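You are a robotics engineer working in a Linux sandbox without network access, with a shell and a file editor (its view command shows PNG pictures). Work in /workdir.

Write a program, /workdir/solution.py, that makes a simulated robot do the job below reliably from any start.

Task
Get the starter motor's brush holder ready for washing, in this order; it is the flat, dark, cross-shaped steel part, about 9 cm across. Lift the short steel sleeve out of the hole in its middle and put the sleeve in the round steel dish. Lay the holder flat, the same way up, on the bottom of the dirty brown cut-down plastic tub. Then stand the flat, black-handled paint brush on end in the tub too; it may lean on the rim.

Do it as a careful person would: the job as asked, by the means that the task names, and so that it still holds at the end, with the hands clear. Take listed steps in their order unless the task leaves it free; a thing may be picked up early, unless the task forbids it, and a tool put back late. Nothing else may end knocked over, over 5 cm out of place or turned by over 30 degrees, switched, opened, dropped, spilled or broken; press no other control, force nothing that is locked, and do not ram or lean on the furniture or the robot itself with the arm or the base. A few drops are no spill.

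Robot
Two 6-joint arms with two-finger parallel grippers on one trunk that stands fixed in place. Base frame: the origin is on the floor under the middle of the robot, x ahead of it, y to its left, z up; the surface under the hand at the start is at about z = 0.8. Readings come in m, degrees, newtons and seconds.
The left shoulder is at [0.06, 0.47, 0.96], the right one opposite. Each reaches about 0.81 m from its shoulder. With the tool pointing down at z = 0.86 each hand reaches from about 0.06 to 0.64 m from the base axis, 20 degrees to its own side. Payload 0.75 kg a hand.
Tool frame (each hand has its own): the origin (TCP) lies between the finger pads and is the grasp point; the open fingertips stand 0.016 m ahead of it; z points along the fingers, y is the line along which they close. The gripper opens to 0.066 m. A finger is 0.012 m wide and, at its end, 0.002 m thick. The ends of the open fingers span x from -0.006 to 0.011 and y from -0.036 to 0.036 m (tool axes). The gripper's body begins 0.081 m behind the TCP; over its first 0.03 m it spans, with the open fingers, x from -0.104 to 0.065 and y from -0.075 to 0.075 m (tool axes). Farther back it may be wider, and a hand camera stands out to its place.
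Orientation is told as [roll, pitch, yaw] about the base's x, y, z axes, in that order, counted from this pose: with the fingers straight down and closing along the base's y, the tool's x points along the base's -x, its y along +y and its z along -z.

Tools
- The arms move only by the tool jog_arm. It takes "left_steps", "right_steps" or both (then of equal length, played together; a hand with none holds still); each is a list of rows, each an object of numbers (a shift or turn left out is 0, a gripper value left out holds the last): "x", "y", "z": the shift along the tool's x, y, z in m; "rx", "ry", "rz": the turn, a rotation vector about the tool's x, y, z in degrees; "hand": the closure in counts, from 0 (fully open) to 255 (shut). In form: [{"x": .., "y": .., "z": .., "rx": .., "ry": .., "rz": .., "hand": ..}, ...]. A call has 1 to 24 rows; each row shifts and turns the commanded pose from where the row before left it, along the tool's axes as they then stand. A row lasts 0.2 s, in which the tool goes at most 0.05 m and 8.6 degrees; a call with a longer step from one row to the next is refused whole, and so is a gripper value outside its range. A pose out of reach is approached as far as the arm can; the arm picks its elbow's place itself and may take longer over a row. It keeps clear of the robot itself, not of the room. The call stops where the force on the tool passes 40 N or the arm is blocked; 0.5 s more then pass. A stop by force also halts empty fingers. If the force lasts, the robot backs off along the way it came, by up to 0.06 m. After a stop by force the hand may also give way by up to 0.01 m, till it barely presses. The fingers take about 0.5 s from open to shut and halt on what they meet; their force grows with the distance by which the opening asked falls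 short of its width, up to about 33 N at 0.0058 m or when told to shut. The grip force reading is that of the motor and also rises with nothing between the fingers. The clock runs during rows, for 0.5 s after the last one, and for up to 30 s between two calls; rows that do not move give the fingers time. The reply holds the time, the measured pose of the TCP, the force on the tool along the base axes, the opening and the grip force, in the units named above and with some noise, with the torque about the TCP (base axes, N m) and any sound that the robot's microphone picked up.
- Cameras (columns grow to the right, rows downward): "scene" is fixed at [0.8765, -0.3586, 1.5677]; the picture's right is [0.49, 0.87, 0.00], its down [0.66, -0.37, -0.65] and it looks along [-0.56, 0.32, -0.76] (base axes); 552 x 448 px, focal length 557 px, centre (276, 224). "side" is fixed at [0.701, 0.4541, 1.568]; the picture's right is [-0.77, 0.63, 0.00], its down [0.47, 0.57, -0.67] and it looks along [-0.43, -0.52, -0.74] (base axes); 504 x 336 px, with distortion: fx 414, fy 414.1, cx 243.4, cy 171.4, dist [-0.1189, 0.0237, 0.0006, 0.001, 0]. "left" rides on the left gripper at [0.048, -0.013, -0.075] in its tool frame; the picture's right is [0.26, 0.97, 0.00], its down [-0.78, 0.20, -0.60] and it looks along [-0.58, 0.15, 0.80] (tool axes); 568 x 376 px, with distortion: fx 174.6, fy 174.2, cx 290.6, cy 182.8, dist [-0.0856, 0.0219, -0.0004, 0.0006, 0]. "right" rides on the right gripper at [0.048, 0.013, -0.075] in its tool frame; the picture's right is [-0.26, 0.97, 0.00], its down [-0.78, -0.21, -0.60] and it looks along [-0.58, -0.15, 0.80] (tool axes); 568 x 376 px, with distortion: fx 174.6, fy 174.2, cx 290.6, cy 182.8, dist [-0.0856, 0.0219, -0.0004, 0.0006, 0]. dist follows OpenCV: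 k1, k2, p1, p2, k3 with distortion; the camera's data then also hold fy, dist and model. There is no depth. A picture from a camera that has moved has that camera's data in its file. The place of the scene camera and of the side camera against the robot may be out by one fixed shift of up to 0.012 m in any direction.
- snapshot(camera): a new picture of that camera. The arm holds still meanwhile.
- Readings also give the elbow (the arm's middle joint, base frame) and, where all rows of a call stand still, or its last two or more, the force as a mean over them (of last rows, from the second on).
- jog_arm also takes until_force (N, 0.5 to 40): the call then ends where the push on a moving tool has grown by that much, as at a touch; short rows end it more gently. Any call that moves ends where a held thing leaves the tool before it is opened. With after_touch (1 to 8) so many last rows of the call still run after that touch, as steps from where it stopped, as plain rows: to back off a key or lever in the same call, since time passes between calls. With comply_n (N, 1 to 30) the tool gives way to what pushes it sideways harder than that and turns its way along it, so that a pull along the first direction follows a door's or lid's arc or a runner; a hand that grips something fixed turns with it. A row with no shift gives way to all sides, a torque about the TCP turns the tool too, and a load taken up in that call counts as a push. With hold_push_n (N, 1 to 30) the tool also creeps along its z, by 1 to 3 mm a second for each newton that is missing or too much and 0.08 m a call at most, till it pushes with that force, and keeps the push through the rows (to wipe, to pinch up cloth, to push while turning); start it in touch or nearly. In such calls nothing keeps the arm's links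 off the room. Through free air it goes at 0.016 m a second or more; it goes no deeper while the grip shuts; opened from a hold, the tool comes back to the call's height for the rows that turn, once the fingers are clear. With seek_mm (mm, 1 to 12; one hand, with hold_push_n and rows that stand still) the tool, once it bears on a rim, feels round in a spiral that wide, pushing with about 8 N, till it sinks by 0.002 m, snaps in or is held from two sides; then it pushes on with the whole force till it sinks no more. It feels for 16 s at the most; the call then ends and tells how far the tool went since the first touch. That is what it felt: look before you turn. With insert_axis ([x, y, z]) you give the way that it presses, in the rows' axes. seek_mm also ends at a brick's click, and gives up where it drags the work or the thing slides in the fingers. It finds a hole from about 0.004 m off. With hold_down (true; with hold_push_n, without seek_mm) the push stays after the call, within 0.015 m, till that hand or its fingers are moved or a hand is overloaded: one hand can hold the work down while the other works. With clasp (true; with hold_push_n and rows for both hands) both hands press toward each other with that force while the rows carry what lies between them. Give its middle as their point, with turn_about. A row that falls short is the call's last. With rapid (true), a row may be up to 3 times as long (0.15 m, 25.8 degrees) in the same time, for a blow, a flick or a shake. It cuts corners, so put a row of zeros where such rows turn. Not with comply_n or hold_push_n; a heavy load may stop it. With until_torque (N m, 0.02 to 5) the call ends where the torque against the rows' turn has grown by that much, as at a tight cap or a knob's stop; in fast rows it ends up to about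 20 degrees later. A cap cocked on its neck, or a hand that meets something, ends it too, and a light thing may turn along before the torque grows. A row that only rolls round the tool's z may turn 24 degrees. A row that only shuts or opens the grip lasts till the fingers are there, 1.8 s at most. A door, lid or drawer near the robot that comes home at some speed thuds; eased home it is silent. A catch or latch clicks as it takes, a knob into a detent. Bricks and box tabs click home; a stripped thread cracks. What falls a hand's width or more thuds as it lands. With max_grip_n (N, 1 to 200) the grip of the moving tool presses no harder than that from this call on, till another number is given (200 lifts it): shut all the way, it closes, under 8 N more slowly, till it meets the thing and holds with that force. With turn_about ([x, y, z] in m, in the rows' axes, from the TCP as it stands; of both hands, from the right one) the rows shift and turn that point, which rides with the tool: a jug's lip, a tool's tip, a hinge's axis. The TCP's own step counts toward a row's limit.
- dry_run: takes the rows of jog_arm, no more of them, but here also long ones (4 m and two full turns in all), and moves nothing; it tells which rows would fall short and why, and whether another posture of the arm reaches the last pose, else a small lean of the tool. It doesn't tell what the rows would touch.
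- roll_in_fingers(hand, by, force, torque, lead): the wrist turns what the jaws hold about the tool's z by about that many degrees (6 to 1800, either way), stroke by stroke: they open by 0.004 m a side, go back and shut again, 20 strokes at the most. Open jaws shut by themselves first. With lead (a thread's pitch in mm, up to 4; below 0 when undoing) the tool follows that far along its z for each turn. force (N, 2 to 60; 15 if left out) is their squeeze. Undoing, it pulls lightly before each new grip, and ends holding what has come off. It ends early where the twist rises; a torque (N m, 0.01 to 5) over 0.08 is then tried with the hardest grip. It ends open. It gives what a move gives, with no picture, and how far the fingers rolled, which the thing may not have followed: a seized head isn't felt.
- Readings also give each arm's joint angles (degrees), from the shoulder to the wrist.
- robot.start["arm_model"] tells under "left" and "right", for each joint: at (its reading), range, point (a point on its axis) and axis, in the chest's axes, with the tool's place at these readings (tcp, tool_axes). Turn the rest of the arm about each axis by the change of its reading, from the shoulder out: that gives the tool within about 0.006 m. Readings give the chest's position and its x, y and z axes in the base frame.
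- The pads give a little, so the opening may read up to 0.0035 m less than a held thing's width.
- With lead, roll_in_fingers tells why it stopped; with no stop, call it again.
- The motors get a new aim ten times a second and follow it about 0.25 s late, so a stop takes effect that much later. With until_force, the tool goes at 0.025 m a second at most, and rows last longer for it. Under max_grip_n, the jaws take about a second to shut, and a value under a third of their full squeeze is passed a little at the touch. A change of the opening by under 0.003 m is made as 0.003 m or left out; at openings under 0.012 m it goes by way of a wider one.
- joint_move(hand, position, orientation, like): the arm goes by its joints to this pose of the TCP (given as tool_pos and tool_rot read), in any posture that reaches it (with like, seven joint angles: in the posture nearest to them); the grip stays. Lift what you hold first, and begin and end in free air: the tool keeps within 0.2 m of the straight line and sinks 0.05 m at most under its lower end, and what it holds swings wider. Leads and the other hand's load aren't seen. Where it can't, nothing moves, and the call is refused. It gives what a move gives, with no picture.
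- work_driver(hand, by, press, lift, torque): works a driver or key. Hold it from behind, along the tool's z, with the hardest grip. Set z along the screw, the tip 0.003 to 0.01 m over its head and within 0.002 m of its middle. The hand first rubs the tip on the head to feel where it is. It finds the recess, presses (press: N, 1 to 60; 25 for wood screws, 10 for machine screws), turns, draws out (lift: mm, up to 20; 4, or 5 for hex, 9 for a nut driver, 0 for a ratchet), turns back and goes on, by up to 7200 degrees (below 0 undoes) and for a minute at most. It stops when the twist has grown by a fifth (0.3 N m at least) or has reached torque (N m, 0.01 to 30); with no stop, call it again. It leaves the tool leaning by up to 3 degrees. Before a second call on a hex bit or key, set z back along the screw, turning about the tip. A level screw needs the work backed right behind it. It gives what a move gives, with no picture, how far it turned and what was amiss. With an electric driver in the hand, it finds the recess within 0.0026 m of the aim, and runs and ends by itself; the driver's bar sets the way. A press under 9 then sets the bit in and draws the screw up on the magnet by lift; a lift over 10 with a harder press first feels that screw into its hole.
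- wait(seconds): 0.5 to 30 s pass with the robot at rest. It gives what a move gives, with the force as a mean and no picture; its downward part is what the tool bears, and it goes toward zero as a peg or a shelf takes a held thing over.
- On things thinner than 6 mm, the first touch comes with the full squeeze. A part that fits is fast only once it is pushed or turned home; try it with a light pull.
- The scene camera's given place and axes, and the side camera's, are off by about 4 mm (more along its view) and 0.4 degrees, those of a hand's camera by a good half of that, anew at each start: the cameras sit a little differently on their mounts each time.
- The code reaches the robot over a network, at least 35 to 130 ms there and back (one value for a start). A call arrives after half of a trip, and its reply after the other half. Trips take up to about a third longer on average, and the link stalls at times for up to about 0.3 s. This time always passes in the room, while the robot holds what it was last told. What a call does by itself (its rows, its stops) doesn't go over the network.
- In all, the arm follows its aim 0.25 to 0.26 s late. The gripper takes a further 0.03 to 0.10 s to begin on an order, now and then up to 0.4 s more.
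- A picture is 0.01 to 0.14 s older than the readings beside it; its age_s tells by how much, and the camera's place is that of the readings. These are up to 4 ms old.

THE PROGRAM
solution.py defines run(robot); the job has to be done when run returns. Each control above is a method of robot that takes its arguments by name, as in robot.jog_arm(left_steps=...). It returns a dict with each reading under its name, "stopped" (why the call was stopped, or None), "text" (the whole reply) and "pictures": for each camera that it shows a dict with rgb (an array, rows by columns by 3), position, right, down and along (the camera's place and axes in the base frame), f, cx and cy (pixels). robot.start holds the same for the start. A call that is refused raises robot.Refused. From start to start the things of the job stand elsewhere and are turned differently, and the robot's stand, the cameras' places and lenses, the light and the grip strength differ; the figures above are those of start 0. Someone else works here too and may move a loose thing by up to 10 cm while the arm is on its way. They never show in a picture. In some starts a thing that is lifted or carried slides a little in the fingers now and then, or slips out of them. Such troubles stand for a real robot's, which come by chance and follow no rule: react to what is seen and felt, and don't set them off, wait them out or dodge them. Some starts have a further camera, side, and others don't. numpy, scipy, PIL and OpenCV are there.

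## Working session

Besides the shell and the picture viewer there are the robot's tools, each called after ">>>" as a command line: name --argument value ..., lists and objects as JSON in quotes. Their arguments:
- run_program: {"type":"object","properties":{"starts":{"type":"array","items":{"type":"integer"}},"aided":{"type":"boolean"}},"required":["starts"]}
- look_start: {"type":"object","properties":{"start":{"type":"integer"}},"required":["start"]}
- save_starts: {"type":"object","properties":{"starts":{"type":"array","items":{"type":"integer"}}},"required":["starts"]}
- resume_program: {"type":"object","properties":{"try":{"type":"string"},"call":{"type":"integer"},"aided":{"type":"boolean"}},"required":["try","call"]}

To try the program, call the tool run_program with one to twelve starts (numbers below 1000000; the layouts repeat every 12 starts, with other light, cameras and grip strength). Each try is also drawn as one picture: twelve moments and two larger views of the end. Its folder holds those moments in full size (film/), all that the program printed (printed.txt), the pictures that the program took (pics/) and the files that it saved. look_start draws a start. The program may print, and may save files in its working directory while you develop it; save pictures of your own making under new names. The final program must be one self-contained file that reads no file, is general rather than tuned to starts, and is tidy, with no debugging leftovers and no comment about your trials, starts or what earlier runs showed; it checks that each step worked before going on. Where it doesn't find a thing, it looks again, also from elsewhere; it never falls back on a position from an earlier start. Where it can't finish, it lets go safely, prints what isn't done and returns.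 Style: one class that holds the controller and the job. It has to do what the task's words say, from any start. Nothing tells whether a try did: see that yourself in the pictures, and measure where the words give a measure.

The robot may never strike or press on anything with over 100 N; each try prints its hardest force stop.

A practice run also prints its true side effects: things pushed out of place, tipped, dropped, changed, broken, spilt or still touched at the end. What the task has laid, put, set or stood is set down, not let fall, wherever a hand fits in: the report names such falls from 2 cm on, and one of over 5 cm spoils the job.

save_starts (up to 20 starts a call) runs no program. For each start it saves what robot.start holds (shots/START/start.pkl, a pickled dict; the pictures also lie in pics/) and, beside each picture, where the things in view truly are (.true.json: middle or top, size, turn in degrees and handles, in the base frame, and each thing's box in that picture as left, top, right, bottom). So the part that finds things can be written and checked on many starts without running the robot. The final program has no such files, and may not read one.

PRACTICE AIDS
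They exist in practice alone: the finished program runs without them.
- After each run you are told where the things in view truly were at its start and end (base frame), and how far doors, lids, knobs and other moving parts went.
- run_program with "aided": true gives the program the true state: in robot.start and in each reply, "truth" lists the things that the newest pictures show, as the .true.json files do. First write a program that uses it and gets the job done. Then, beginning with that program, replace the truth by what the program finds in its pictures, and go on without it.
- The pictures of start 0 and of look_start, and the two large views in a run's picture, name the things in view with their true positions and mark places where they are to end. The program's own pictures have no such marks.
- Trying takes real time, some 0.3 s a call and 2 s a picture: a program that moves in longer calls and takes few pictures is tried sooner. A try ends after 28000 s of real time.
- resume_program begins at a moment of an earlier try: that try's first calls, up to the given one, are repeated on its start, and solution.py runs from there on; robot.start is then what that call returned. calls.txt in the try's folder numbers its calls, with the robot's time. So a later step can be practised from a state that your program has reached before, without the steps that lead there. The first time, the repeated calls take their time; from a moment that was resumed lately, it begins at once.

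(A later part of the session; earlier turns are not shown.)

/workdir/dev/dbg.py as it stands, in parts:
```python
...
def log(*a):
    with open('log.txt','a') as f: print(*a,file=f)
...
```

>>> run_program --starts '[14,16,18,20]' --aided true

```text
start 14: the program ran to its end; ended at 327 s after 150 calls; force stops 0; side effects: wash brush is still touched; picture: runs/012_start14/film.png
truly, at the start (base frame, m): keeper sleeve middle [0.36, -0.1, 0.809], turned -90.0 degrees; dish top [0.332, 0.104, 0.814], turned -26.0 degrees; brush holder middle [0.36, -0.1, 0.806], turned -90.0 degrees; wash tub top [0.5, -0.08, 0.804], turned -90.0 degrees; paint brush middle [0.349, -0.359, 0.806], turned 153.0 degrees; cut-down tub middle [0.5, -0.08, 0.837], turned -90.0 degrees; steel parts dish middle [0.332, 0.104, 0.821], turned -26.0 degrees
truly, at the end (base frame, m): keeper sleeve middle [0.334, 0.105, 0.823], turned -31.0 degrees; dish top [0.332, 0.104, 0.814], turned -26.0 degrees; brush holder middle [0.507, -0.082, 0.81], turned -71.0 degrees; wash tub top [0.5, -0.08, 0.804], turned -90.0 degrees; paint brush middle [0.245, -0.403, 1.008], turned -167.0 degrees; cut-down tub middle [0.5, -0.08, 0.837], turned -90.0 degrees; steel parts dish middle [0.332, 0.104, 0.821], turned -26.0 degrees; tester switch middle [0.618, 0.432, 0.824], turned to -17.9 degrees (shut -18.0, open 18.0); carbon brush middle [0.628, -0.358, 0.811], turned -80.0 degrees; scrap of emery cloth middle [0.612, -0.265, 0.806], its own corners [[0.596, -0.222, 0.805], [0.592, -0.307, 0.807], [0.629, -0.308, 0.806], [0.632, -0.224, 0.807]], 94% lying open; carbon brush middle [0.64, -0.322, 0.811], turned 10.0 degrees
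truly, parts that move: tester switch turns from -18 (shut) to 18 (open) degrees: -17.9 at the start, -17.9 to -17.9 on the way, -17.9 at the end; centre plate turns from 0 (shut) to 360 (open) degrees: 0 at the start, 0 to 0 on the way, 0 at the end; shift fork turns from 0 (shut) to 22 (open) degrees: -0 at the start, -0 to -0 on the way, -0 at the end; drive pinion slides from 0 (shut) to 15 (open) mm: -0 at the start, -0 to -0 on the way, -0 at the end; spring coil slides from 0 (shut) to 5 (open) mm: 0 at the start, 0 to 0 on the way, 0 at the end; spray trigger turns from 0 (shut) to 16 (open) degrees: -0 at the start, -0 to -0 on the way, -0 at the end
Trying again: the dish is not where it was.
Trying again: the tub is not where it was.
Trying again: the tub is not where it was.
Trying again: the tub is not where it was.
Trying again: the tub is not where it was.
Trying again: the tub is not where it was.
Trying again: the tub is not where it was.
Trying again: the tub is not where it was.
Trying again: the tub is not where it was.
Not done: the brush is not in the tub.

start 16: the program ran to its end; ended at 385 s after 227 calls; force stops 0; side effects: none; picture: runs/012_start16/film.png
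truly, at the start (base frame, m): keeper sleeve middle [0.41, 0.0, 0.809], turned -90.0 degrees; dish top [0.383, 0.245, 0.814], turned 50.0 degrees; brush holder middle [0.41, 0.0, 0.806], turned -90.0 degrees; wash tub top [0.55, 0.02, 0.804], turned -90.0 degrees; paint brush middle [0.496, -0.145, 0.806], turned -24.0 degrees; cut-down tub middle [0.55, 0.02, 0.837], turned -90.0 degrees; steel parts dish middle [0.383, 0.245, 0.821], turned 50.0 degrees
truly, at the end (base frame, m): keeper sleeve middle [0.386, 0.245, 0.823], turned -56.0 degrees; dish top [0.383, 0.245, 0.814], turned 50.0 degrees; brush holder middle [0.559, 0.012, 0.81], turned -117.0 degrees; wash tub top [0.548, 0.018, 0.804], turned -88.0 degrees; paint brush middle [0.5, 0.001, 0.901], turned 19.0 degrees; cut-down tub middle [0.548, 0.018, 0.837], turned -88.0 degrees; steel parts dish middle [0.383, 0.245, 0.821], turned 50.0 degrees
truly, parts that move: centre plate turns from 0 (shut) to 360 (open) degrees: 0 at the start, 0 to 0 on the way, 0 at the end; shift fork turns from 0 (shut) to 22 (open) degrees: -0 at the start, -0 to -0 on the way, -0 at the end; drive pinion slides from 0 (shut) to 15 (open) mm: -0 at the start, -0 to -0 on the way, -0 at the end; tester switch turns from -18 (shut) to 18 (open) degrees: -17.9 at the start, -17.9 to -17.9 on the way, -17.9 at the end; spring coil slides from 0 (shut) to 5 (open) mm: 0 at the start, 0 to 0 on the way, 0 at the end
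Trying again: the sleeve was not seen in its place.
Trying again: the sleeve was not found.
Trying again: the sleeve was not found.
Trying again: the sleeve was not found.
Trying again: the sleeve has been moved.
Trying again: the sleeve is not where it was.
Trying again: the holder has been moved.
Trying again: the holder has to be taken in another grasp.

start 18: the program ran to its end; ended at 238 s after 115 calls; force stops 0; side effects: none; picture: runs/012_start18/film.png
truly, at the start (base frame, m): keeper sleeve middle [0.36, -0.05, 0.809], turned -90.0 degrees; dish top [0.34, 0.155, 0.814], turned 54.0 degrees; brush holder middle [0.36, -0.05, 0.806], turned -90.0 degrees; wash tub top [0.5, -0.03, 0.804], turned -90.0 degrees; paint brush middle [0.361, -0.272, 0.806], turned 32.0 degrees; cut-down tub middle [0.5, -0.03, 0.837], turned -90.0 degrees; steel parts dish middle [0.34, 0.155, 0.821], turned 54.0 degrees; scrap of emery cloth middle [0.612, -0.215, 0.806], its own corners [[0.596, -0.172, 0.805], [0.592, -0.257, 0.807], [0.629, -0.258, 0.806], [0.632, -0.174, 0.807]], 94% lying open
truly, at the end (base frame, m): keeper sleeve middle [0.34, 0.153, 0.823], turned -82.0 degrees; dish top [0.34, 0.155, 0.814], turned 54.0 degrees; brush holder middle [0.508, -0.023, 0.81], turned -59.0 degrees; wash tub top [0.5, -0.03, 0.804], turned -90.0 degrees; paint brush middle [0.488, -0.077, 0.902], turned 76.0 degrees; cut-down tub middle [0.5, -0.03, 0.837], turned -90.0 degrees; steel parts dish middle [0.34, 0.155, 0.821], turned 54.0 degrees; tester switch middle [0.618, 0.482, 0.824], turned to -17.9 degrees (shut -18.0, open 18.0); brush spring middle [0.624, -0.333, 0.809], turned -110.0 degrees; carbon brush middle [0.628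, -0.308, 0.811], turned -80.0 degrees; scrap of emery cloth middle [0.612, -0.215, 0.806], its own corners [[0.596, -0.172, 0.805], [0.592, -0.257, 0.807], [0.629, -0.258, 0.806], [0.632, -0.174, 0.807]], 94% lying open; carbon brush middle [0.64, -0.272, 0.811], turned 10.0 degrees
truly, parts that move: centre plate turns from 0 (shut) to 360 (open) degrees: 0 at the start, 0 to 0 on the way, 0 at the end; shift fork turns from 0 (shut) to 22 (open) degrees: -0 at the start, -0 to -0 on the way, -0 at the end; drive pinion slides from 0 (shut) to 15 (open) mm: -0 at the start, -0 to -0 on the way, -0 at the end; tester switch turns from -18 (shut) to 18 (open) degrees: -17.9 at the start, -17.9 to -17.9 on the way, -17.9 at the end; spring coil slides from 0 (shut) to 5 (open) mm: 0 at the start, 0 to 0 on the way, 0 at the end; spray trigger turns from 0 (shut) to 16 (open) degrees: -0 at the start, -0 to -0 on the way, -0 at the end
Trying again: the brush has to be taken in another grasp.
Trying again: the tub is not where it was.
Trying again: the tub has been moved.
Trying again: the tub has been moved.

start 20: the program ran to its end; ended at 207 s after 130 calls; force stops 0; side effects: none; picture: runs/012_start20/film.png
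truly, at the start (base frame, m): keeper sleeve middle [0.46, 0.0, 0.809], turned -90.0 degrees; dish top [0.525, 0.21, 0.814], turned -122.0 degrees; brush holder middle [0.46, 0.0, 0.806], turned -90.0 degrees; wash tub top [0.584, -0.056, 0.804], turned -9.0 degrees; paint brush middle [0.469, -0.268, 0.806], turned -174.0 degrees; cut-down tub middle [0.584, -0.056, 0.837], turned -9.0 degrees; steel parts dish middle [0.525, 0.21, 0.821], turned -122.0 degrees
truly, at the end (base frame, m): keeper sleeve middle [0.541, 0.201, 0.823], turned -75.0 degrees; dish top [0.525, 0.21, 0.814], turned -122.0 degrees; brush holder middle [0.46, 0.0, 0.806], turned -90.0 degrees; wash tub top [0.584, -0.056, 0.804], turned -9.0 degrees; paint brush middle [0.469, -0.268, 0.806], turned -174.0 degrees; cut-down tub middle [0.584, -0.056, 0.837], turned -9.0 degrees; steel parts dish middle [0.525, 0.21, 0.821], turned -122.0 degrees
truly, parts that move: centre plate turns from 0 (shut) to 360 (open) degrees: 0 at the start, 0 to 0 on the way, 0 at the end; shift fork turns from 0 (shut) to 22 (open) degrees: -0 at the start, -0 to -0 on the way, -0 at the end; drive pinion slides from 0 (shut) to 15 (open) mm: -0 at the start, -0 to -0 on the way, -0 at the end; tester switch turns from -18 (shut) to 18 (open) degrees: -17.9 at the start, -17.9 to -17.9 on the way, -17.9 at the end
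Trying again: the sleeve was not seen in its place.
Trying again: the sleeve is not where it was.
Trying again: the sleeve is not where it was.
Trying again: the sleeve is not where it was.
Trying again: the sleeve has been moved.
Trying again: the sleeve is not where it was.
Trying again: the sleeve is not where it was.
Trying again: the sleeve was not found.
Not done: the sleeve is not in the dish.
Not done: the holder is not in the tub.
Not done: the brush is not in the tub.
```

```bash
cd /workdir && cat > dev/lg.sh <<'E'
#!/bin/bash
# lg.sh run pattern count [cut]
sed -n "/$2/,\$p" /workdir/runs/$1/log.txt | sed -E 's/ +/ /g; s/ q \[[^]]*\]//; s/ next \[\]//; s/ [0-9.]+s$//' | head -$3 | cut -c1-${4:-120}
E
chmod +x dev/lg.sh; for r in 012_start14 012_start16 012_start18 012_start20; do echo == $r; sed -n '1,/ATTEMPT holder/p' runs/$r/log.txt | grep -E "look|find (dish|sleeve) r0|IN |SETB" | sed -E 's/ +/ /g; s/ [0-9.]+s$//'| sed -n '4,17p' | cut -c1-100; done
```

```text
== 012_start14
 14 look right
 find dish r0.03 0.51/0.74 [333.1 104.4 801.5] yaw 0.0 slope 1.4 next []
 find dish r0.14 0.45/0.74 [333. 104.4 801.5] yaw 0.0 slope 1.4 next [0.6, 0.52]
 16 look right
 find dish r0.03 0.34/0.63 [331.4 105.2 802. ] yaw 0.0 slope 1.3 next [0.83]
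 find dish r0.14 0.36/0.52 [334. 105.6 802.9] yaw 0.0 slope 2.0 next [0.67, 0.65]
SETBACK the dish is not where it was
 21 look left
 25 look right
 find dish r0.03 0.55/0.80 [331.6 104.2 800.7] yaw 0.0 slope 1.6 next []
 find dish r0.14 0.51/0.80 [331.6 104.2 800.7] yaw 0.0 slope 1.6 next [0.81, 0.61]
 27 look right
 find dish r0.03 0.45/0.72 [330.3 105.2 800.8] yaw 0.0 slope 1.5 next [0.96]
 find dish r0.14 0.42/0.67 [330.3 105.6 800.8] yaw 0.0 slope 1.7 next [0.61, 0.51]
== 012_start16
 14 look left
 find dish r0.03 0.59/0.74 [383.8 249. 796.6] yaw -0.1 slope 2.4 next []
 find dish r0.14 0.52/0.74 [382.7 249.6 797.3] yaw -0.1 slope 3.5 next [0.74, 0.68]
 16 look left
 find dish r0.03 0.58/0.74 [382.6 247.4 797.2] yaw -0.0 slope 3.1 next [1.11, 0.9]
 find dish r0.14 0.54/0.76 [383. 247.3 797.3] yaw -0.0 slope 2.8 next [0.8, 0.56]
 21 look left
 find dish r0.03 0.58/0.85 [387.1 251.4 793.1] yaw -0.0 slope 4.1 next []
 find dish r0.14 0.66/0.71 [384.4 250.2 797.3] yaw 0.0 slope 3.4 next [0.85, 0.79]
 find sleeve r0.062 0.85/0.83 [381. 251.4 823. ] yaw 0.1 slope 4.2 next [0.8, 0.46]
 IN sleeve None
 23 look left
 find dish r0.03 0.64/0.88 [388.1 248.6 784.7] yaw -0.0 slope 2.0 next []
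 find sleeve r0.062 0.70/0.75 [386.3 251.3 822.6] yaw -0.1 slope 2.0 next [0.84, 0.66]
== 012_start18
 14 look left
 find dish r0.03 0.39/0.69 [337.7 157.3 800. ] yaw 0.0 slope 1.3 next []
 find dish r0.14 0.35/0.57 [340. 155.6 799.8] yaw -0.1 slope 4.5 next [0.91, 0.71]
 16 look left
 find dish r0.03 0.45/0.74 [339.6 157.8 800.5] yaw -0.0 slope 0.9 next [0.97, 0.53]
 find dish r0.14 0.46/0.74 [339.6 157.8 800.6] yaw -0.0 slope 1.0 next [0.57, 0.54]
 21 look left
 find dish r0.03 0.56/0.84 [337.9 157. 800.6] yaw -0.0 slope 1.0 next []
 find dish r0.14 0.51/0.84 [337.9 157. 800.6] yaw -0.0 slope 1.0 next [0.79, 0.73]
 find sleeve r0.062 0.89/0.81 [334.9 165.3 832.5] yaw 0.0 slope 5.5 next [0.84, 0.81]
 IN sleeve None
 23 look left
 find dish r0.03 0.74/0.93 [336. 156.3 801.4] yaw -0.0 slope 1.8 next []
 find sleeve r0.062 0.69/0.75 [336.1 156.5 825. ] yaw 0.0 slope 1.7 next [0.8, 0.8]
== 012_start20
 14 look left
 find dish r0.03 0.43/0.69 [530.1 210. 800.3] yaw 0.0 slope 3.6 next []
 find dish r0.14 0.41/0.67 [529.9 210. 800.3] yaw 0.0 slope 3.9 next [0.63, 0.63]
 16 look left
 find dish r0.03 0.46/0.72 [540.6 206.5 791.1] yaw -0.1 slope 1.6 next [1.06, 0.83]
 find dish r0.14 0.47/0.59 [525.5 212.2 800.2] yaw -0.1 slope 4.5 next [0.91, 0.67]
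 21 look left
 find dish r0.03 0.45/0.78 [528.4 209.3 792.1] yaw -0.0 slope 1.8 next [1.08]
 find dish r0.14 0.45/0.78 [528.4 209.2 792.1] yaw -0.0 slope 1.7 next []
 find sleeve r0.062 0.91/0.83 [536.9 215.4 830.9] yaw 0.0 slope 4.8 next [0.56]
 IN sleeve None
 23 look left
 find dish r0.03 0.70/0.95 [524.6 208.3 786.9] yaw -0.1 slope 1.2 next []
 find sleeve r0.062 0.69/0.69 [535.6 205.2 828.6] yaw -0.1 slope 1.9 next [0.8]
```

```bash
cd /workdir && wc -l src/* dev/* && cat src/00_head.py src/10_init.py src/20_arm.py
```

```text
   144 src/00_head.py
    12 src/10_init.py
   152 src/20_arm.py
   198 src/30_vision.py
   114 src/40_plan.py
   103 src/50_find.py
   256 src/60_job.py
    10 dev/an1.py
    15 dev/an2.py
    41 dev/base.py
     3 dev/build.sh
    24 dev/clear.py
    25 dev/clear2.py
   979 dev/core.py
    15 dev/crop.py
    69 dev/dbg.py
    20 dev/e1.py
    42 dev/e2.py
    25 dev/e3.py
    61 dev/e4.py
    65 dev/e5.py
    25 dev/e6.py
    19 dev/e7.py
     9 dev/e8.py
    23 dev/fing.py
    39 dev/fitf.py
    49 dev/fith.py
    29 dev/kin.py
     3 dev/lg.sh
    10 dev/lst.py
    18 dev/mnt.py
    14 dev/mont.py
    42 dev/rv.py
    19 dev/scal.py
    20 dev/t_cal.py
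    16 dev/t_plan.py
    20 dev/t_scene.py
    38 dev/t_stand.py
    18 dev/t_survey.py
    29 dev/vis.py
     6 dev/zm.py
  2819 total
"""Get a starter motor's brush holder ready for washing.

The sleeve goes from the holder into the steel dish, the holder into the tub, and the paint
brush is stood in the tub after it. Things are found by matching their edges: roughly in the
fixed cameras, then exactly in the camera of the hand that is about to touch them, which
cancels the error of that arm's readings. Poses are 4 x 4 matrices in the base frame, lengths
are in metres and angles in degrees. A hand's pose is that of the point between its finger tips.
"""
from types import SimpleNamespace

import cv2
import numpy as np
from scipy import ndimage
from scipy.spatial import distance
from scipy.spatial.transform import Rotation

TABLE = 0.8
BENCH = (0.20, 0.72, -0.52, 0.46)       # x and y range in which things are looked for
SIDE = {"left": -1, "right": 1}
JOINTS = [0, 1, 3, 4, 5, 6]             # the readings that belong to real joints
TIPS = np.array([0.0035, 0.0, 0.016])   # the finger tips in the tool frame
OPEN = 0.066
STRETCH = 0.599                         # the farthest that a wrist is taken from its shoulder
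BEARABLE = 1.6                          # the most strain that a plan may have
DETOUR = 4.0                            # the strain that is worth setting a thing down to take it anew
HOPELESS = 14.0                         # the strain from which nothing is tried
SURE, LIKELY = 1.35, 1.05               # the quality of a fit that finds a thing, and that follows it
LEANING = 20                            # from this slope on, a thing does not lie flat
STEEPEST = 35                           # the most that the brush may lean
ATTEMPTS = 8
# How far friction and weight leave each joint from its aim, when it turns up and when it turns down.
LAG = np.array([[-0.2, -0.55, -0.4, -0.3, -0.15, -0.25], [0.1, 1.6, 0.4, 0.1, 0.35, 0.3]])

SLEEVE = SimpleNamespace(radius=0.015, wall=0.0026, height=0.018)
HOLDER = SimpleNamespace(inner=0.0152, outer=0.0368, half=0.0086, wall=0.0016, height=0.0128)
TUB = SimpleNamespace(radius=0.0555, height=0.074, floor=0.004, floor_radius=0.051)
DISH = SimpleNamespace(radius=0.0745, height=0.042, floor=0.013, floor_radius=0.062)
BRUSH = SimpleNamespace(length=0.197, width=0.042, thickness=0.013, handle=0.014)
FOOT_LIMIT = np.sqrt(TUB.floor_radius ** 2 - BRUSH.width ** 2 / 4)    # how far out the brush fits on the tub's floor
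RIM_LIMIT = 0.0495                      # and how far out at its rim
YAWS = {"sleeve": [0], "holder": range(-45, 45, 5), "tub": [0], "dish": [0], "brush": range(0, 360, 3)}


def shift(x=0.0, y=0.0, z=0.0):
    pose = np.eye(4)
    pose[:3, 3] = x, y, z
    return pose


def turn(axes, *angles):
    """Turns about the named axes, each about the axis as the turns before left it."""
    pose = np.eye(4)
    pose[:3, :3] = Rotation.from_euler(axes.upper(), np.squeeze(angles), degrees=True).as_matrix()
    return pose


def nudge(step):
    """The pose for a shift and a rotation vector."""
    pose = shift(*step[:3])
    pose[:3, :3] = Rotation.from_rotvec(step[3:], degrees=True).as_matrix()
    return pose


def between(first, second):
    """The shift and rotation vector from one pose to another, in the first one's axes."""
    change = np.linalg.inv(first) @ second
    return np.r_[change[:3, 3], Rotation.from_matrix(change[:3, :3]).as_rotvec(degrees=True)]


def apply(pose, points):
    return np.asarray(points) @ pose[:3, :3].T + pose[:3, 3]


def bearing(vector):
    return np.degrees(np.arctan2(vector[1], vector[0]))


def wrap(angle):
    return (angle + 180) % 360 - 180


def slope(pose):
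    """How far a pose's z axis is from upright."""
    return np.degrees(np.arccos(np.clip(pose[2, 2], -1, 1)))


def level(pose, height=0.0):
    """The pose made upright, at a height over the table."""
    return shift(*pose[:2, 3], TABLE + height) @ turn("z", bearing(pose[:2, 0]))


def apart(first, second):
    """The level distance between two poses."""
    return np.hypot(*(first[:2, 3] - second[:2, 3]))


def pointing(tilt, roll=0):
    """A hand that points down, with its fingers swung toward +x by tilt and rolled about themselves."""
    return turn("yz", 180 - tilt, roll)


def standing(out, height, lean, face=0):
    """The brush with its foot in the tub, so far out along x and up from the floor, leaning toward +x."""
    return shift(out, 0, TUB.floor + height) @ turn("yzy", lean, face, 90) @ shift(-BRUSH.length / 2, 0, -BRUSH.thickness / 2)


def grid(xs, ys, zs):
    return np.stack(np.meshgrid(xs, ys, zs), -1).reshape(-1, 3)


def line(start, end, count, width=0.0):
    """Samples of an edge, as rows of point, direction and width (above 0 for a bright strip)."""
    start, end = np.array(start, float), np.array(end, float)
    along = (end - start) / np.linalg.norm(end - start)
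    return np.array([np.r_[point, along, width] for point in np.linspace(start, end, count)])


def ring(radius, height, count, width=0.0):
    angles = np.linspace(0, 2 * np.pi, count, endpoint=False)
    return np.array([[radius * np.cos(a), radius * np.sin(a), height, -np.sin(a), np.cos(a), 0, width]
                     for a in angles])


def placed(pose, edges):
    return np.c_[apply(pose, edges[:, :3]), edges[:, 3:6] @ pose[:3, :3].T, edges[:, 6]]


# Points that enclose each thing.
OUTLINES = {
    "sleeve": grid((-0.015, 0.015), (-0.015, 0.015), (0, SLEEVE.height)),
    "holder": grid((-0.037, 0, 0.037), (-0.037, 0, 0.037), 0),
    "brush": grid(np.linspace(-0.0985, 0.0985, 12), (-0.021, 0.021), 0.0065),
    "tub": ring(TUB.radius, TUB.height, 16)[:, :3],
    "dish": ring(DISH.radius, DISH.height, 16)[:, :3],
}


class Setback(Exception):
    """An attempt at a step went wrong, and another may be made."""


class WashJob:
    """Controls both arms and does the job."""


    def __init__(self, robot):
        self.robot = robot
        self.reading = robot.start
        self.shapes = self.make_shapes()
        self.arms = {name: self.make_arm(name) for name in SIDE}
        self.cameras = list(robot.start["pictures"])
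        self.places = {}        # the pose in which each thing was last seen
        self.lost = {"dish", "tub", "holder", "brush"}      # the things that have to be looked for
        self.bench = []         # points at which things were seen to lie on the bench
        self.load = None        # what a hand holds, and how
        self.bed = None         # the holder's pose in the tub

    # ---------------------------------------------------------------- arms

    def make_arm(self, name):
        start = self.robot.start
        model = start["arm_model"][name]
        shoulder, elbow, wrist = (np.array(model["point"][i]) for i in (1, 3, 5))
        upper = np.linalg.norm(elbow - shoulder)
        arm = SimpleNamespace(
            name=name, side=SIDE[name], shoulder=shoulder + start["chest position"], upper=upper,
            crank=np.degrees(np.arccos((elbow - shoulder)[2] / upper)) - model["at"][1],
            fore=np.linalg.norm(wrist - elbow),
            to_tips=TIPS + [0, 0, np.linalg.norm(model["tcp"] - wrist)],
            limits=np.array(model["range"])[JOINTS], lag=LAG.copy(), way=np.zeros(6), parked=False)
        arm.aim = self.joints(arm)
        arm.given_mount = np.linalg.inv(self.hand(arm)) @ self.camera_pose(start["pictures"][name])
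        arm.mount = arm.given_mount.copy()
        arm.points = self.hand_points(arm)
        return arm

    def hand(self, arm):
        """The hand's pose as it is read."""
        roll, pitch, yaw = self.reading[f"{arm.name}_tool_rot"]
        return shift(*self.reading[f"{arm.name}_tool_pos"]) @ turn("zyx", yaw, pitch, roll) \
            @ turn("y", 180) @ shift(*TIPS)

    def joints(self, arm):
        return np.array(self.reading[f"{arm.name}_joint angles"], float)[JOINTS]

    def width(self, arm):
        return self.reading[f"{arm.name}_width"]

    @staticmethod
    def forward(arm, q):
        waist = shift(*arm.shoulder) @ turn("z", arm.side * q[0])
        elbow = waist @ turn("y", q[1] + arm.crank) @ shift(z=arm.upper) @ turn("y", q[2] - arm.crank)
        return elbow @ shift(z=arm.fore) @ turn("zyz", arm.side * q[3], q[4], arm.side * q[5]) \
            @ shift(*arm.to_tips)

    @staticmethod
    def inverse(arm, pose):
        """The joint angles for a hand pose, elbow up; beyond its reach the arm is stretched."""
        wrist = apply(pose, -arm.to_tips) - arm.shoulder
        cosine = (wrist @ wrist - arm.upper ** 2 - arm.fore ** 2) / (2 * arm.upper * arm.fore)
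        bend = np.arccos(np.clip(cosine, -1, 1))
        upper = np.arctan2(np.hypot(*wrist[:2]), wrist[2]) \
            - np.arctan2(arm.fore * np.sin(bend), arm.upper + arm.fore * np.cos(bend))
        upper, bend = np.degrees([upper, bend])
        rest = turn("zy", bearing(wrist), upper + bend).T @ pose
        return np.array([arm.side * bearing(wrist), upper - arm.crank, bend + arm.crank,
                         arm.side * bearing(rest[:2, 2]), slope(rest),
                         arm.side * bearing([-rest[2, 0], rest[2, 1]])])

    @staticmethod
    def stretch(arm, pose):
        return np.linalg.norm(apply(pose, -arm.to_tips) - arm.shoulder)

    def within_reach(self, arm, pose):
        """The pose, leaned about the finger tips as far as the arm needs to get there."""
        for _ in range(50):
            if self.stretch(arm, pose) <= STRETCH:
                break
            axis = np.cross(arm.to_tips, apply(np.linalg.inv(pose), arm.shoulder))
            pose = pose @ nudge(np.r_[0, 0, 0, -0.5 * axis / np.linalg.norm(axis)])
        return pose

    def drive(self, arm, path, opening=None, touching=False, **options):
        """Lead the joints along a path, each aimed ahead by what its friction holds it back."""
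        before = self.joints(arm)
        path = np.unwrap(np.vstack([before, path]), period=360, axis=0)
        path = np.clip(path, arm.limits[:, 0] + 1, arm.limits[:, 1] - 1)
        way, aims = np.zeros(6), []
        for index in range(1, len(path)):
            ahead = path[min(index + 1, len(path) - 1)] - path[index - 1]
            way = np.where(np.abs(ahead) > 0.06, np.sign(ahead), way)
            lag = arm.lag.mean(0) + way * (arm.lag[0] - arm.lag[1]) / 2
            aims += [path[index] - lag] if aims else [before - lag, path[index] - lag]
        self.send(arm, aims + aims[-1:], opening, **options)
        if not touching:
            after = self.joints(arm)
            moved = ((after - before) * way > 0.15) & (np.abs(after - path[-1]) < 2)
            arm.lag += 0.5 * (after - arm.aim - arm.lag) * (moved & (way == [[1], [-1]]))
            arm.lag = np.clip(arm.lag, LAG - 0.8, LAG + 0.8)

    def send(self, arm, aims, opening=None, **options):
        """Turn joint aims into rows of jog_arm and play them."""
        rows, last = [], self.forward(arm, arm.aim) @ shift(*-TIPS)
        for aim in aims:
            goal = self.forward(arm, aim) @ shift(*-TIPS)
            step = between(last, goal)
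            count = int(max(np.linalg.norm(step[:3]) / 0.048, np.linalg.norm(step[3:]) / 8.4)) + 1
            for left in range(count, 0, -1):
                step = between(last, goal) / left
                rows.append(dict(zip(("x", "y", "z", "rx", "ry", "rz"), map(float, step))))
                last = last @ nudge(step)
        if opening is not None:
            rows[0]["hand"] = float(np.clip(255 * (1 - opening / OPEN), 0, 255))
        arm.aim, arm.parked = np.array(aims[-1]), False
        for first in range(0, len(rows), 24):
            self.reading = self.robot.jog_arm(**{f"{arm.name}_steps": rows[first:first + 24]}, **options)
            if self.reading["stopped"]:
                arm.aim = self.joints(arm)
                raise Setback(f"the {arm.name} arm was stopped: {self.reading['stopped']}")

    def fingers(self, arm, opening, **options):
        """Stop pressing on whatever the hand touches, then move the fingers."""
        self.drive(arm, [self.joints(arm)], touching=True)
        self.send(arm, [arm.aim] * 7, opening, **options)

    def straight(self, arm, goal, pace=0.02, **options):
        """Move the hand along a straight line, by pace in each row."""
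        start = self.forward(arm, self.joints(arm))
        step = between(start, self.within_reach(arm, goal))
        count = int(max(np.linalg.norm(step[:3]) / pace, np.linalg.norm(step[3:]) / 5)) + 1
        path = [self.inverse(arm, start @ nudge(step * k / count)) for k in range(1, count + 1)]
        self.drive(arm, path, **options)

    def swing(self, arm, goal, pace=0.03, **options):
        """Move the hand with all joints turning evenly, raised wherever it would pass too low."""
        start, end = self.joints(arm), self.inverse(arm, self.within_reach(arm, goal))
        poses = [self.forward(arm, q) for q in np.linspace(start, end, 7)]
        steps = np.array([between(a, b) for a, b in zip(poses, poses[1:])])
        count = int(6 * max(np.linalg.norm(steps[:, :3], axis=1).max() / pace,
                            np.linalg.norm(steps[:, 3:], axis=1).max() / 7.5)) + 1
        path = np.linspace(start, end, count + 1)
        for q in path[:-1]:
            for _ in range(40):
                if self.headroom(arm, self.forward(arm, q)) >= 0:
                    break
                q[1] -= 0.4
        self.drive(arm, path, **options)

    def rise(self, arm):
        """Lift the hand straight up till it is free to swing."""
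        for _ in range(3):
            hand = self.hand(arm)
            lack = -self.headroom(arm, hand)
            if lack > 0.003:
                self.straight(arm, shift(z=lack + 0.004) @ hand, pace=0.01, touching=True)

    def park(self, arm):
        """Take a hand out of the way of the other one and of the fixed cameras."""
        if not arm.parked:
            self.swing(arm, shift(0.28, -0.40 * arm.side, 1.03) @ turn("z", 15 * arm.side) @ pointing(0), pace=0.04)
            arm.parked = True

    def bring(self, arm, goal, **options):
        """Swing one hand to a pose, with the other one out of its way."""
        for other in self.arms.values():
            if other is not arm:
                self.park(other)
        self.swing(arm, goal, **options)
```

```bash
cd /workdir && cat src/30_vision.py
```

```text
    # ---------------------------------------------------------------- vision

    @staticmethod
    def make_shapes():
        """The edges of each thing; its origin lies in the middle of what it stands on."""
        side, end, top = HOLDER.half - HOLDER.wall / 2, HOLDER.outer - HOLDER.wall / 2, HOLDER.height
        box = np.vstack([line((0.018, y, top), (end - 0.002, y, top), 8, HOLDER.wall) for y in (-side, side)]
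                        + [line((end, 0.002 - side, top), (end, side - 0.002, top), 6, HOLDER.wall)])
        outline = [((-0.090, 0.0075), (-0.030, 0.0062), 16), ((-0.022, 0.008), (0.001, 0.0185), 8),
                   ((0.007, 0.020), (0.013, 0.020), 3), ((0.019, 0.021), (0.050, 0.021), 10)]
        brush = [line((a[0], s * a[1], 0.011), (b[0], s * b[1], 0.011), count)
                 for a, b, count in outline for s in (-1, 1)]
        brush += [line((x, -half, 0.012), (x, half, 0.012), count)
                  for x, half, count in ((-0.0985, 0.003, 3), (0.0155, 0.018, 10), (0.0535, 0.018, 6))]
        return {
            "holder": np.vstack([placed(turn("z", angle), box) for angle in (0, 90, 180, 270)]),
            "sleeve": ring(SLEEVE.radius - SLEEVE.wall / 2, SLEEVE.height, 36, SLEEVE.wall),
            "tub": ring(TUB.radius, TUB.height, 90, 0.0016),
            "dish": ring(DISH.radius, DISH.height, 90),
            "brush": np.vstack(brush),
        }

    @staticmethod
    def finger_edges(opening):
        """The edges of both fingers that their own camera sees."""
        edges = []
        for s in (-1, 1):
            def inner(x, lean, back):
                return x + lean * back, s * (opening / 2 + 0.1033 * back), -back

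            def outer(back):
                return 0.0048 + 0.205 * back, s * (opening / 2 + 0.0024 + 0.429 * back), -back

            edges += [line(inner(-0.005, -0.363, 0.003), inner(-0.005, -0.363, 0.06), 20),
                      line(inner(-0.003, 0, 0), inner(0.003, 0, 0), 5),
                      line(inner(0.005, 0.193, 0.008), inner(0.005, 0.193, 0.045), 12),
                      line(outer(0.003), outer(0.036), 14),
                      line(inner(0.0052, -0.367, 0.026), inner(0.0052, -0.367, 0.057), 10),
                      line(inner(-0.0047, 0.195, 0.026), inner(-0.0047, 0.195, 0.047), 10)]
        return np.vstack(edges)

    @staticmethod
    def finger_corners(opening, s):
        """Sections of one finger from its tip to its root, four corners each."""
        sections = ((0, -0.005, 0.005, 0.0024), (0.05, -0.0235, 0.015, 0.024), (0.058, -0.026, 0.0235, 0.027),
                    (0.064, -0.028, 0.026, 0.028), (0.072, -0.029, 0.024, 0.028), (0.09, -0.023, 0.019, 0.028))
        return np.array([[(x, s * (opening / 2 + y), -back) for x in (rear, front) for y in (0.1033 * back, thick)]
                         for back, rear, front, thick in sections])

    @staticmethod
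    def camera_pose(picture):
        pose = shift(*picture["position"])
        axes = np.array([picture[key] for key in ("right", "down", "along")], float).T
        pose[:3, :3] = Rotation.from_matrix(axes).as_matrix()
        return pose

    def make_view(self, camera, picture):
        """A picture with its camera's pose and lens, and a mask of what the fingers leave free."""
        rgb = np.asarray(picture["rgb"], np.float32)
        view = SimpleNamespace(
            pose=self.camera_pose(picture), image=np.sqrt(rgb + 4), free=np.ones(rgb.shape[:2], np.uint8),
            focal=np.array([picture["f"], picture.get("fy", picture["f"])]),
            centre=np.array([picture["cx"], picture["cy"]]) - 0.5,
            lens=np.array(picture.get("dist", np.zeros(5)), float), hand=None)
        if camera in SIDE:
            arm = self.arms[camera]
            view.hand = view.pose @ np.linalg.inv(arm.given_mount)
            view.pose = view.hand @ arm.mount
            for s in (-1, 1):
                corners = self.finger_corners(self.width(arm), s)
                for near, far in zip(corners, corners[1:]):
                    self.hide(view, apply(view.hand, np.linspace(near, far, 6).reshape(-1, 3)))
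            view.free[-len(rgb) // 4:] = 0
        view.free[[0, -1]] = view.free[:, [0, -1]] = 0
        view.free = cv2.erode(view.free, np.ones((5, 5), np.uint8))
        return view

    def hide(self, view, points):
        """Mask what lies behind the hull of these points."""
        pixels, ahead = self.project(view, points)
        if ahead.sum() > 2:
            cv2.fillConvexPoly(view.free, cv2.convexHull(pixels[ahead].round().astype(np.int32)), 0)

    def look(self, camera):
        return self.make_view(camera, self.robot.snapshot(camera=camera)["pictures"][camera])

    @staticmethod
    def project(view, points):
        """The pixels of points, and which of the points lie within the lens's field."""
        local = (points - view.pose[:3, 3]) @ view.pose[:3, :3]
        ahead = local[..., 2] > np.hypot(local[..., 0], local[..., 1]) / 3
        x, y = (np.where(ahead, local[..., i] / np.maximum(local[..., 2], 1e-6), 3) for i in (0, 1))
        k1, k2, p1, p2, k3 = view.lens
        r = x * x + y * y
        gain = 1 + r * (k1 + r * (k2 + r * k3))
        bent = np.stack([x * gain + 2 * p1 * x * y + p2 * (r + 2 * x * x),
                         y * gain + 2 * p2 * x * y + p1 * (r + 2 * y * y)], -1)
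        return bent * view.focal + view.centre, ahead

    @staticmethod
    def sample(image, pixels, method=cv2.INTER_LINEAR):
        pixels = pixels.astype(np.float32)
        return cv2.remap(image, pixels[..., 0], pixels[..., 1], method)

    def shown(self, view, points):
        pixels, ahead = self.project(view, points)
        return ahead & (self.sample(view.free, pixels[None], cv2.INTER_NEAREST)[0] > 0)

    def search(self, view, edges, plane, area, yaws, cell, keep=3):
        """The poses on a plane at which a shape's edges run most like those in the picture."""
        margin = int(np.hypot(edges[:, 0], edges[:, 1]).max() / cell) + 2
        xs, ys = (np.arange(low - margin * cell, high + margin * cell, cell) for low, high in (area[:2], area[2:]))
        cells = apply(plane, np.stack(np.broadcast_arrays(xs[None], ys[:, None], np.median(edges[:, 2])), -1))
        pixels, ahead = self.project(view, cells)
        free = cv2.erode(self.sample(view.free, pixels, cv2.INTER_NEAREST) * ahead, np.ones((3, 3), np.uint8))
        if not free.any():
            return []
        zoom = np.median(np.linalg.norm(np.diff(pixels, axis=1), axis=-1)[free[:, 1:] > 0])
        flat = self.sample(cv2.GaussianBlur(view.image, (0, 0), max(0.5, 0.5 * zoom)), pixels)
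        gx, gy = cv2.Scharr(flat, -1, 1, 0), cv2.Scharr(flat, -1, 0, 1)
        xx, yy, xy = (cv2.GaussianBlur(part.sum(-1), (0, 0), 0.9) for part in (gx * gx, gy * gy, gx * gy))
        weight = free / (xx + yy + 3 * np.median((xx + yy)[free > 0]) + 1e-6)
        fields = np.stack([(yy - xx) * weight, -2 * xy * weight, free]).astype(np.float32)
        rows, columns = len(ys) - 2 * margin, len(xs) - 2 * margin
        best, best_yaw = np.full((rows, columns), -1, np.float32), np.zeros((rows, columns))
        for yaw in yaws:
            total, count = np.zeros((2, rows, columns), np.float32)
            for x, y, _, dx, dy, _, _ in placed(turn("z", yaw), edges):
                row, column = margin + int(round(y / cell)), margin + int(round(x / cell))
                part = fields[:, row:row + rows, column:column + columns]
                total += part[0] * np.float32(dx * dx - dy * dy) + part[1] * np.float32(2 * dx * dy)
                count += part[2]
            score = total / np.maximum(count, 0.7 * len(edges))
            best_yaw[score > best] = yaw
            best = np.maximum(best, score)
        peaks = np.argwhere(best == ndimage.maximum_filter(best, 9))
        peaks = sorted(map(tuple, peaks), key=lambda peak: -best[peak])[:keep]
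        return [(float(best[r, c]), plane @ shift(xs[margin + c], ys[margin + r]) @ turn("z", best_yaw[r, c]))
                for r, c in peaks]

    def match(self, view, edges, span):
        """For each edge sample: where it should be seen, its normal there, how far along that
        normal the picture's strongest such edge lies within span pixels, and its strength."""
        pixels = self.project(view, edges[:, :3])[0]
        along = self.project(view, edges[:, :3] + 1e-4 * edges[:, 3:6])[0] - pixels
        along /= np.linalg.norm(along, axis=1, keepdims=True) + 1e-12
        normal = along[:, ::-1] * [1, -1]
        thickness = view.focal[0] * edges[:, 6] / np.linalg.norm(edges[:, :3] - view.pose[:3, 3], axis=1)
        gap = np.where(edges[:, 6] > 0, np.maximum(1.6, 0.6 * thickness + 0.9), 0.8)[:, None]
        offsets = np.arange(-span, span + 0.01, 0.25)

        def profile(extra):
            points = pixels[:, None] + normal[:, None] * (offsets + extra)[..., None]
            return sum(self.sample(view.image, points + k * along[:, None], cv2.INTER_CUBIC) for k in (-1.5, 0, 1.5)) / 3

        low, middle, high = profile(-gap), profile(0 * gap), profile(gap)
        strip = (middle - (low + high) / 2 - 0.25 * np.abs(high - low)).mean(-1)
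        step = np.sqrt(((high - low) ** 2).mean(-1))
        response = ndimage.gaussian_filter1d(np.where(edges[:, 6:] > 0, strip, step), 2, axis=1)
        index = (response * (1 - 0.4 * (offsets / span) ** 2)).argmax(1)
        return pixels, normal, offsets[index], response[np.arange(len(edges)), index]

    def refine(self, view, edges, pose, sigma, spans=(4, 3, 2, 2, 1.5), rest=None):
        """Fit a shape's pose to a picture. sigma tells how far each of its six freedoms may
        plausibly lie from the pose rest. Gives the pose and the share of edges that were found."""
        rest = pose if rest is None else rest
        sigma = np.array(sigma, float)
        probes = np.diag([1e-4] * 3 + [0.05] * 3)
        for span in spans:
            seen = edges[self.shown(view, apply(pose, edges[:, :3]))]
            if len(seen) < 0.25 * len(edges):
                return pose, 0.0
            pixels, normal, offset, strength = self.match(view, placed(pose, seen), span)
            slopes = np.array([((self.project(view, apply(pose @ nudge(probe), seen[:, :3]))[0] - pixels) * normal)
                               .sum(1) / probe.sum() for probe in probes]).T * sigma
            trust = np.clip(strength / (np.median(strength) + 1e-6), 0.01, 1) * min(1, 40 / len(seen))
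            away, step = between(rest, pose) / sigma, np.zeros(6)
            for scale in (span, span / 2, 0.6, 0.5, 0.5):
                weights = trust / (0.16 * (1 + ((offset - slopes @ step) / scale) ** 2))
                step = np.linalg.solve(slopes.T * weights @ slopes + np.eye(6), slopes.T * weights @ offset - away)
            pose = pose @ nudge(step * sigma)
        offset = self.match(view, placed(pose, seen), 4)[2]
        return pose, float((np.abs(offset) <= 1).sum() / max(len(seen), 0.6 * len(edges)))

    def calibrate(self, arm, pictures):
        """Find where the hand's camera sits from how it sees its own open fingers."""
        edges = self.finger_edges(self.width(arm))
        views = [self.make_view(arm.name, picture) for picture in pictures]
        view = views[0]
        view.free[:] = 1
        view.image = np.mean([other.image for other in views], axis=0)
        starts = grid((-0.003, 0, 0.003), (-0.003, 0, 0.003), (-0.005, 0, 0.005))
        pose, share = max((self.refine(view, edges, view.hand @ shift(*start), [0.004] * 3 + [0.3] * 3, rest=view.hand)
                           for start in starts), key=lambda fit: fit[1])
        if share > 0.6:
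            arm.mount = np.linalg.inv(pose) @ view.pose
        return share
```

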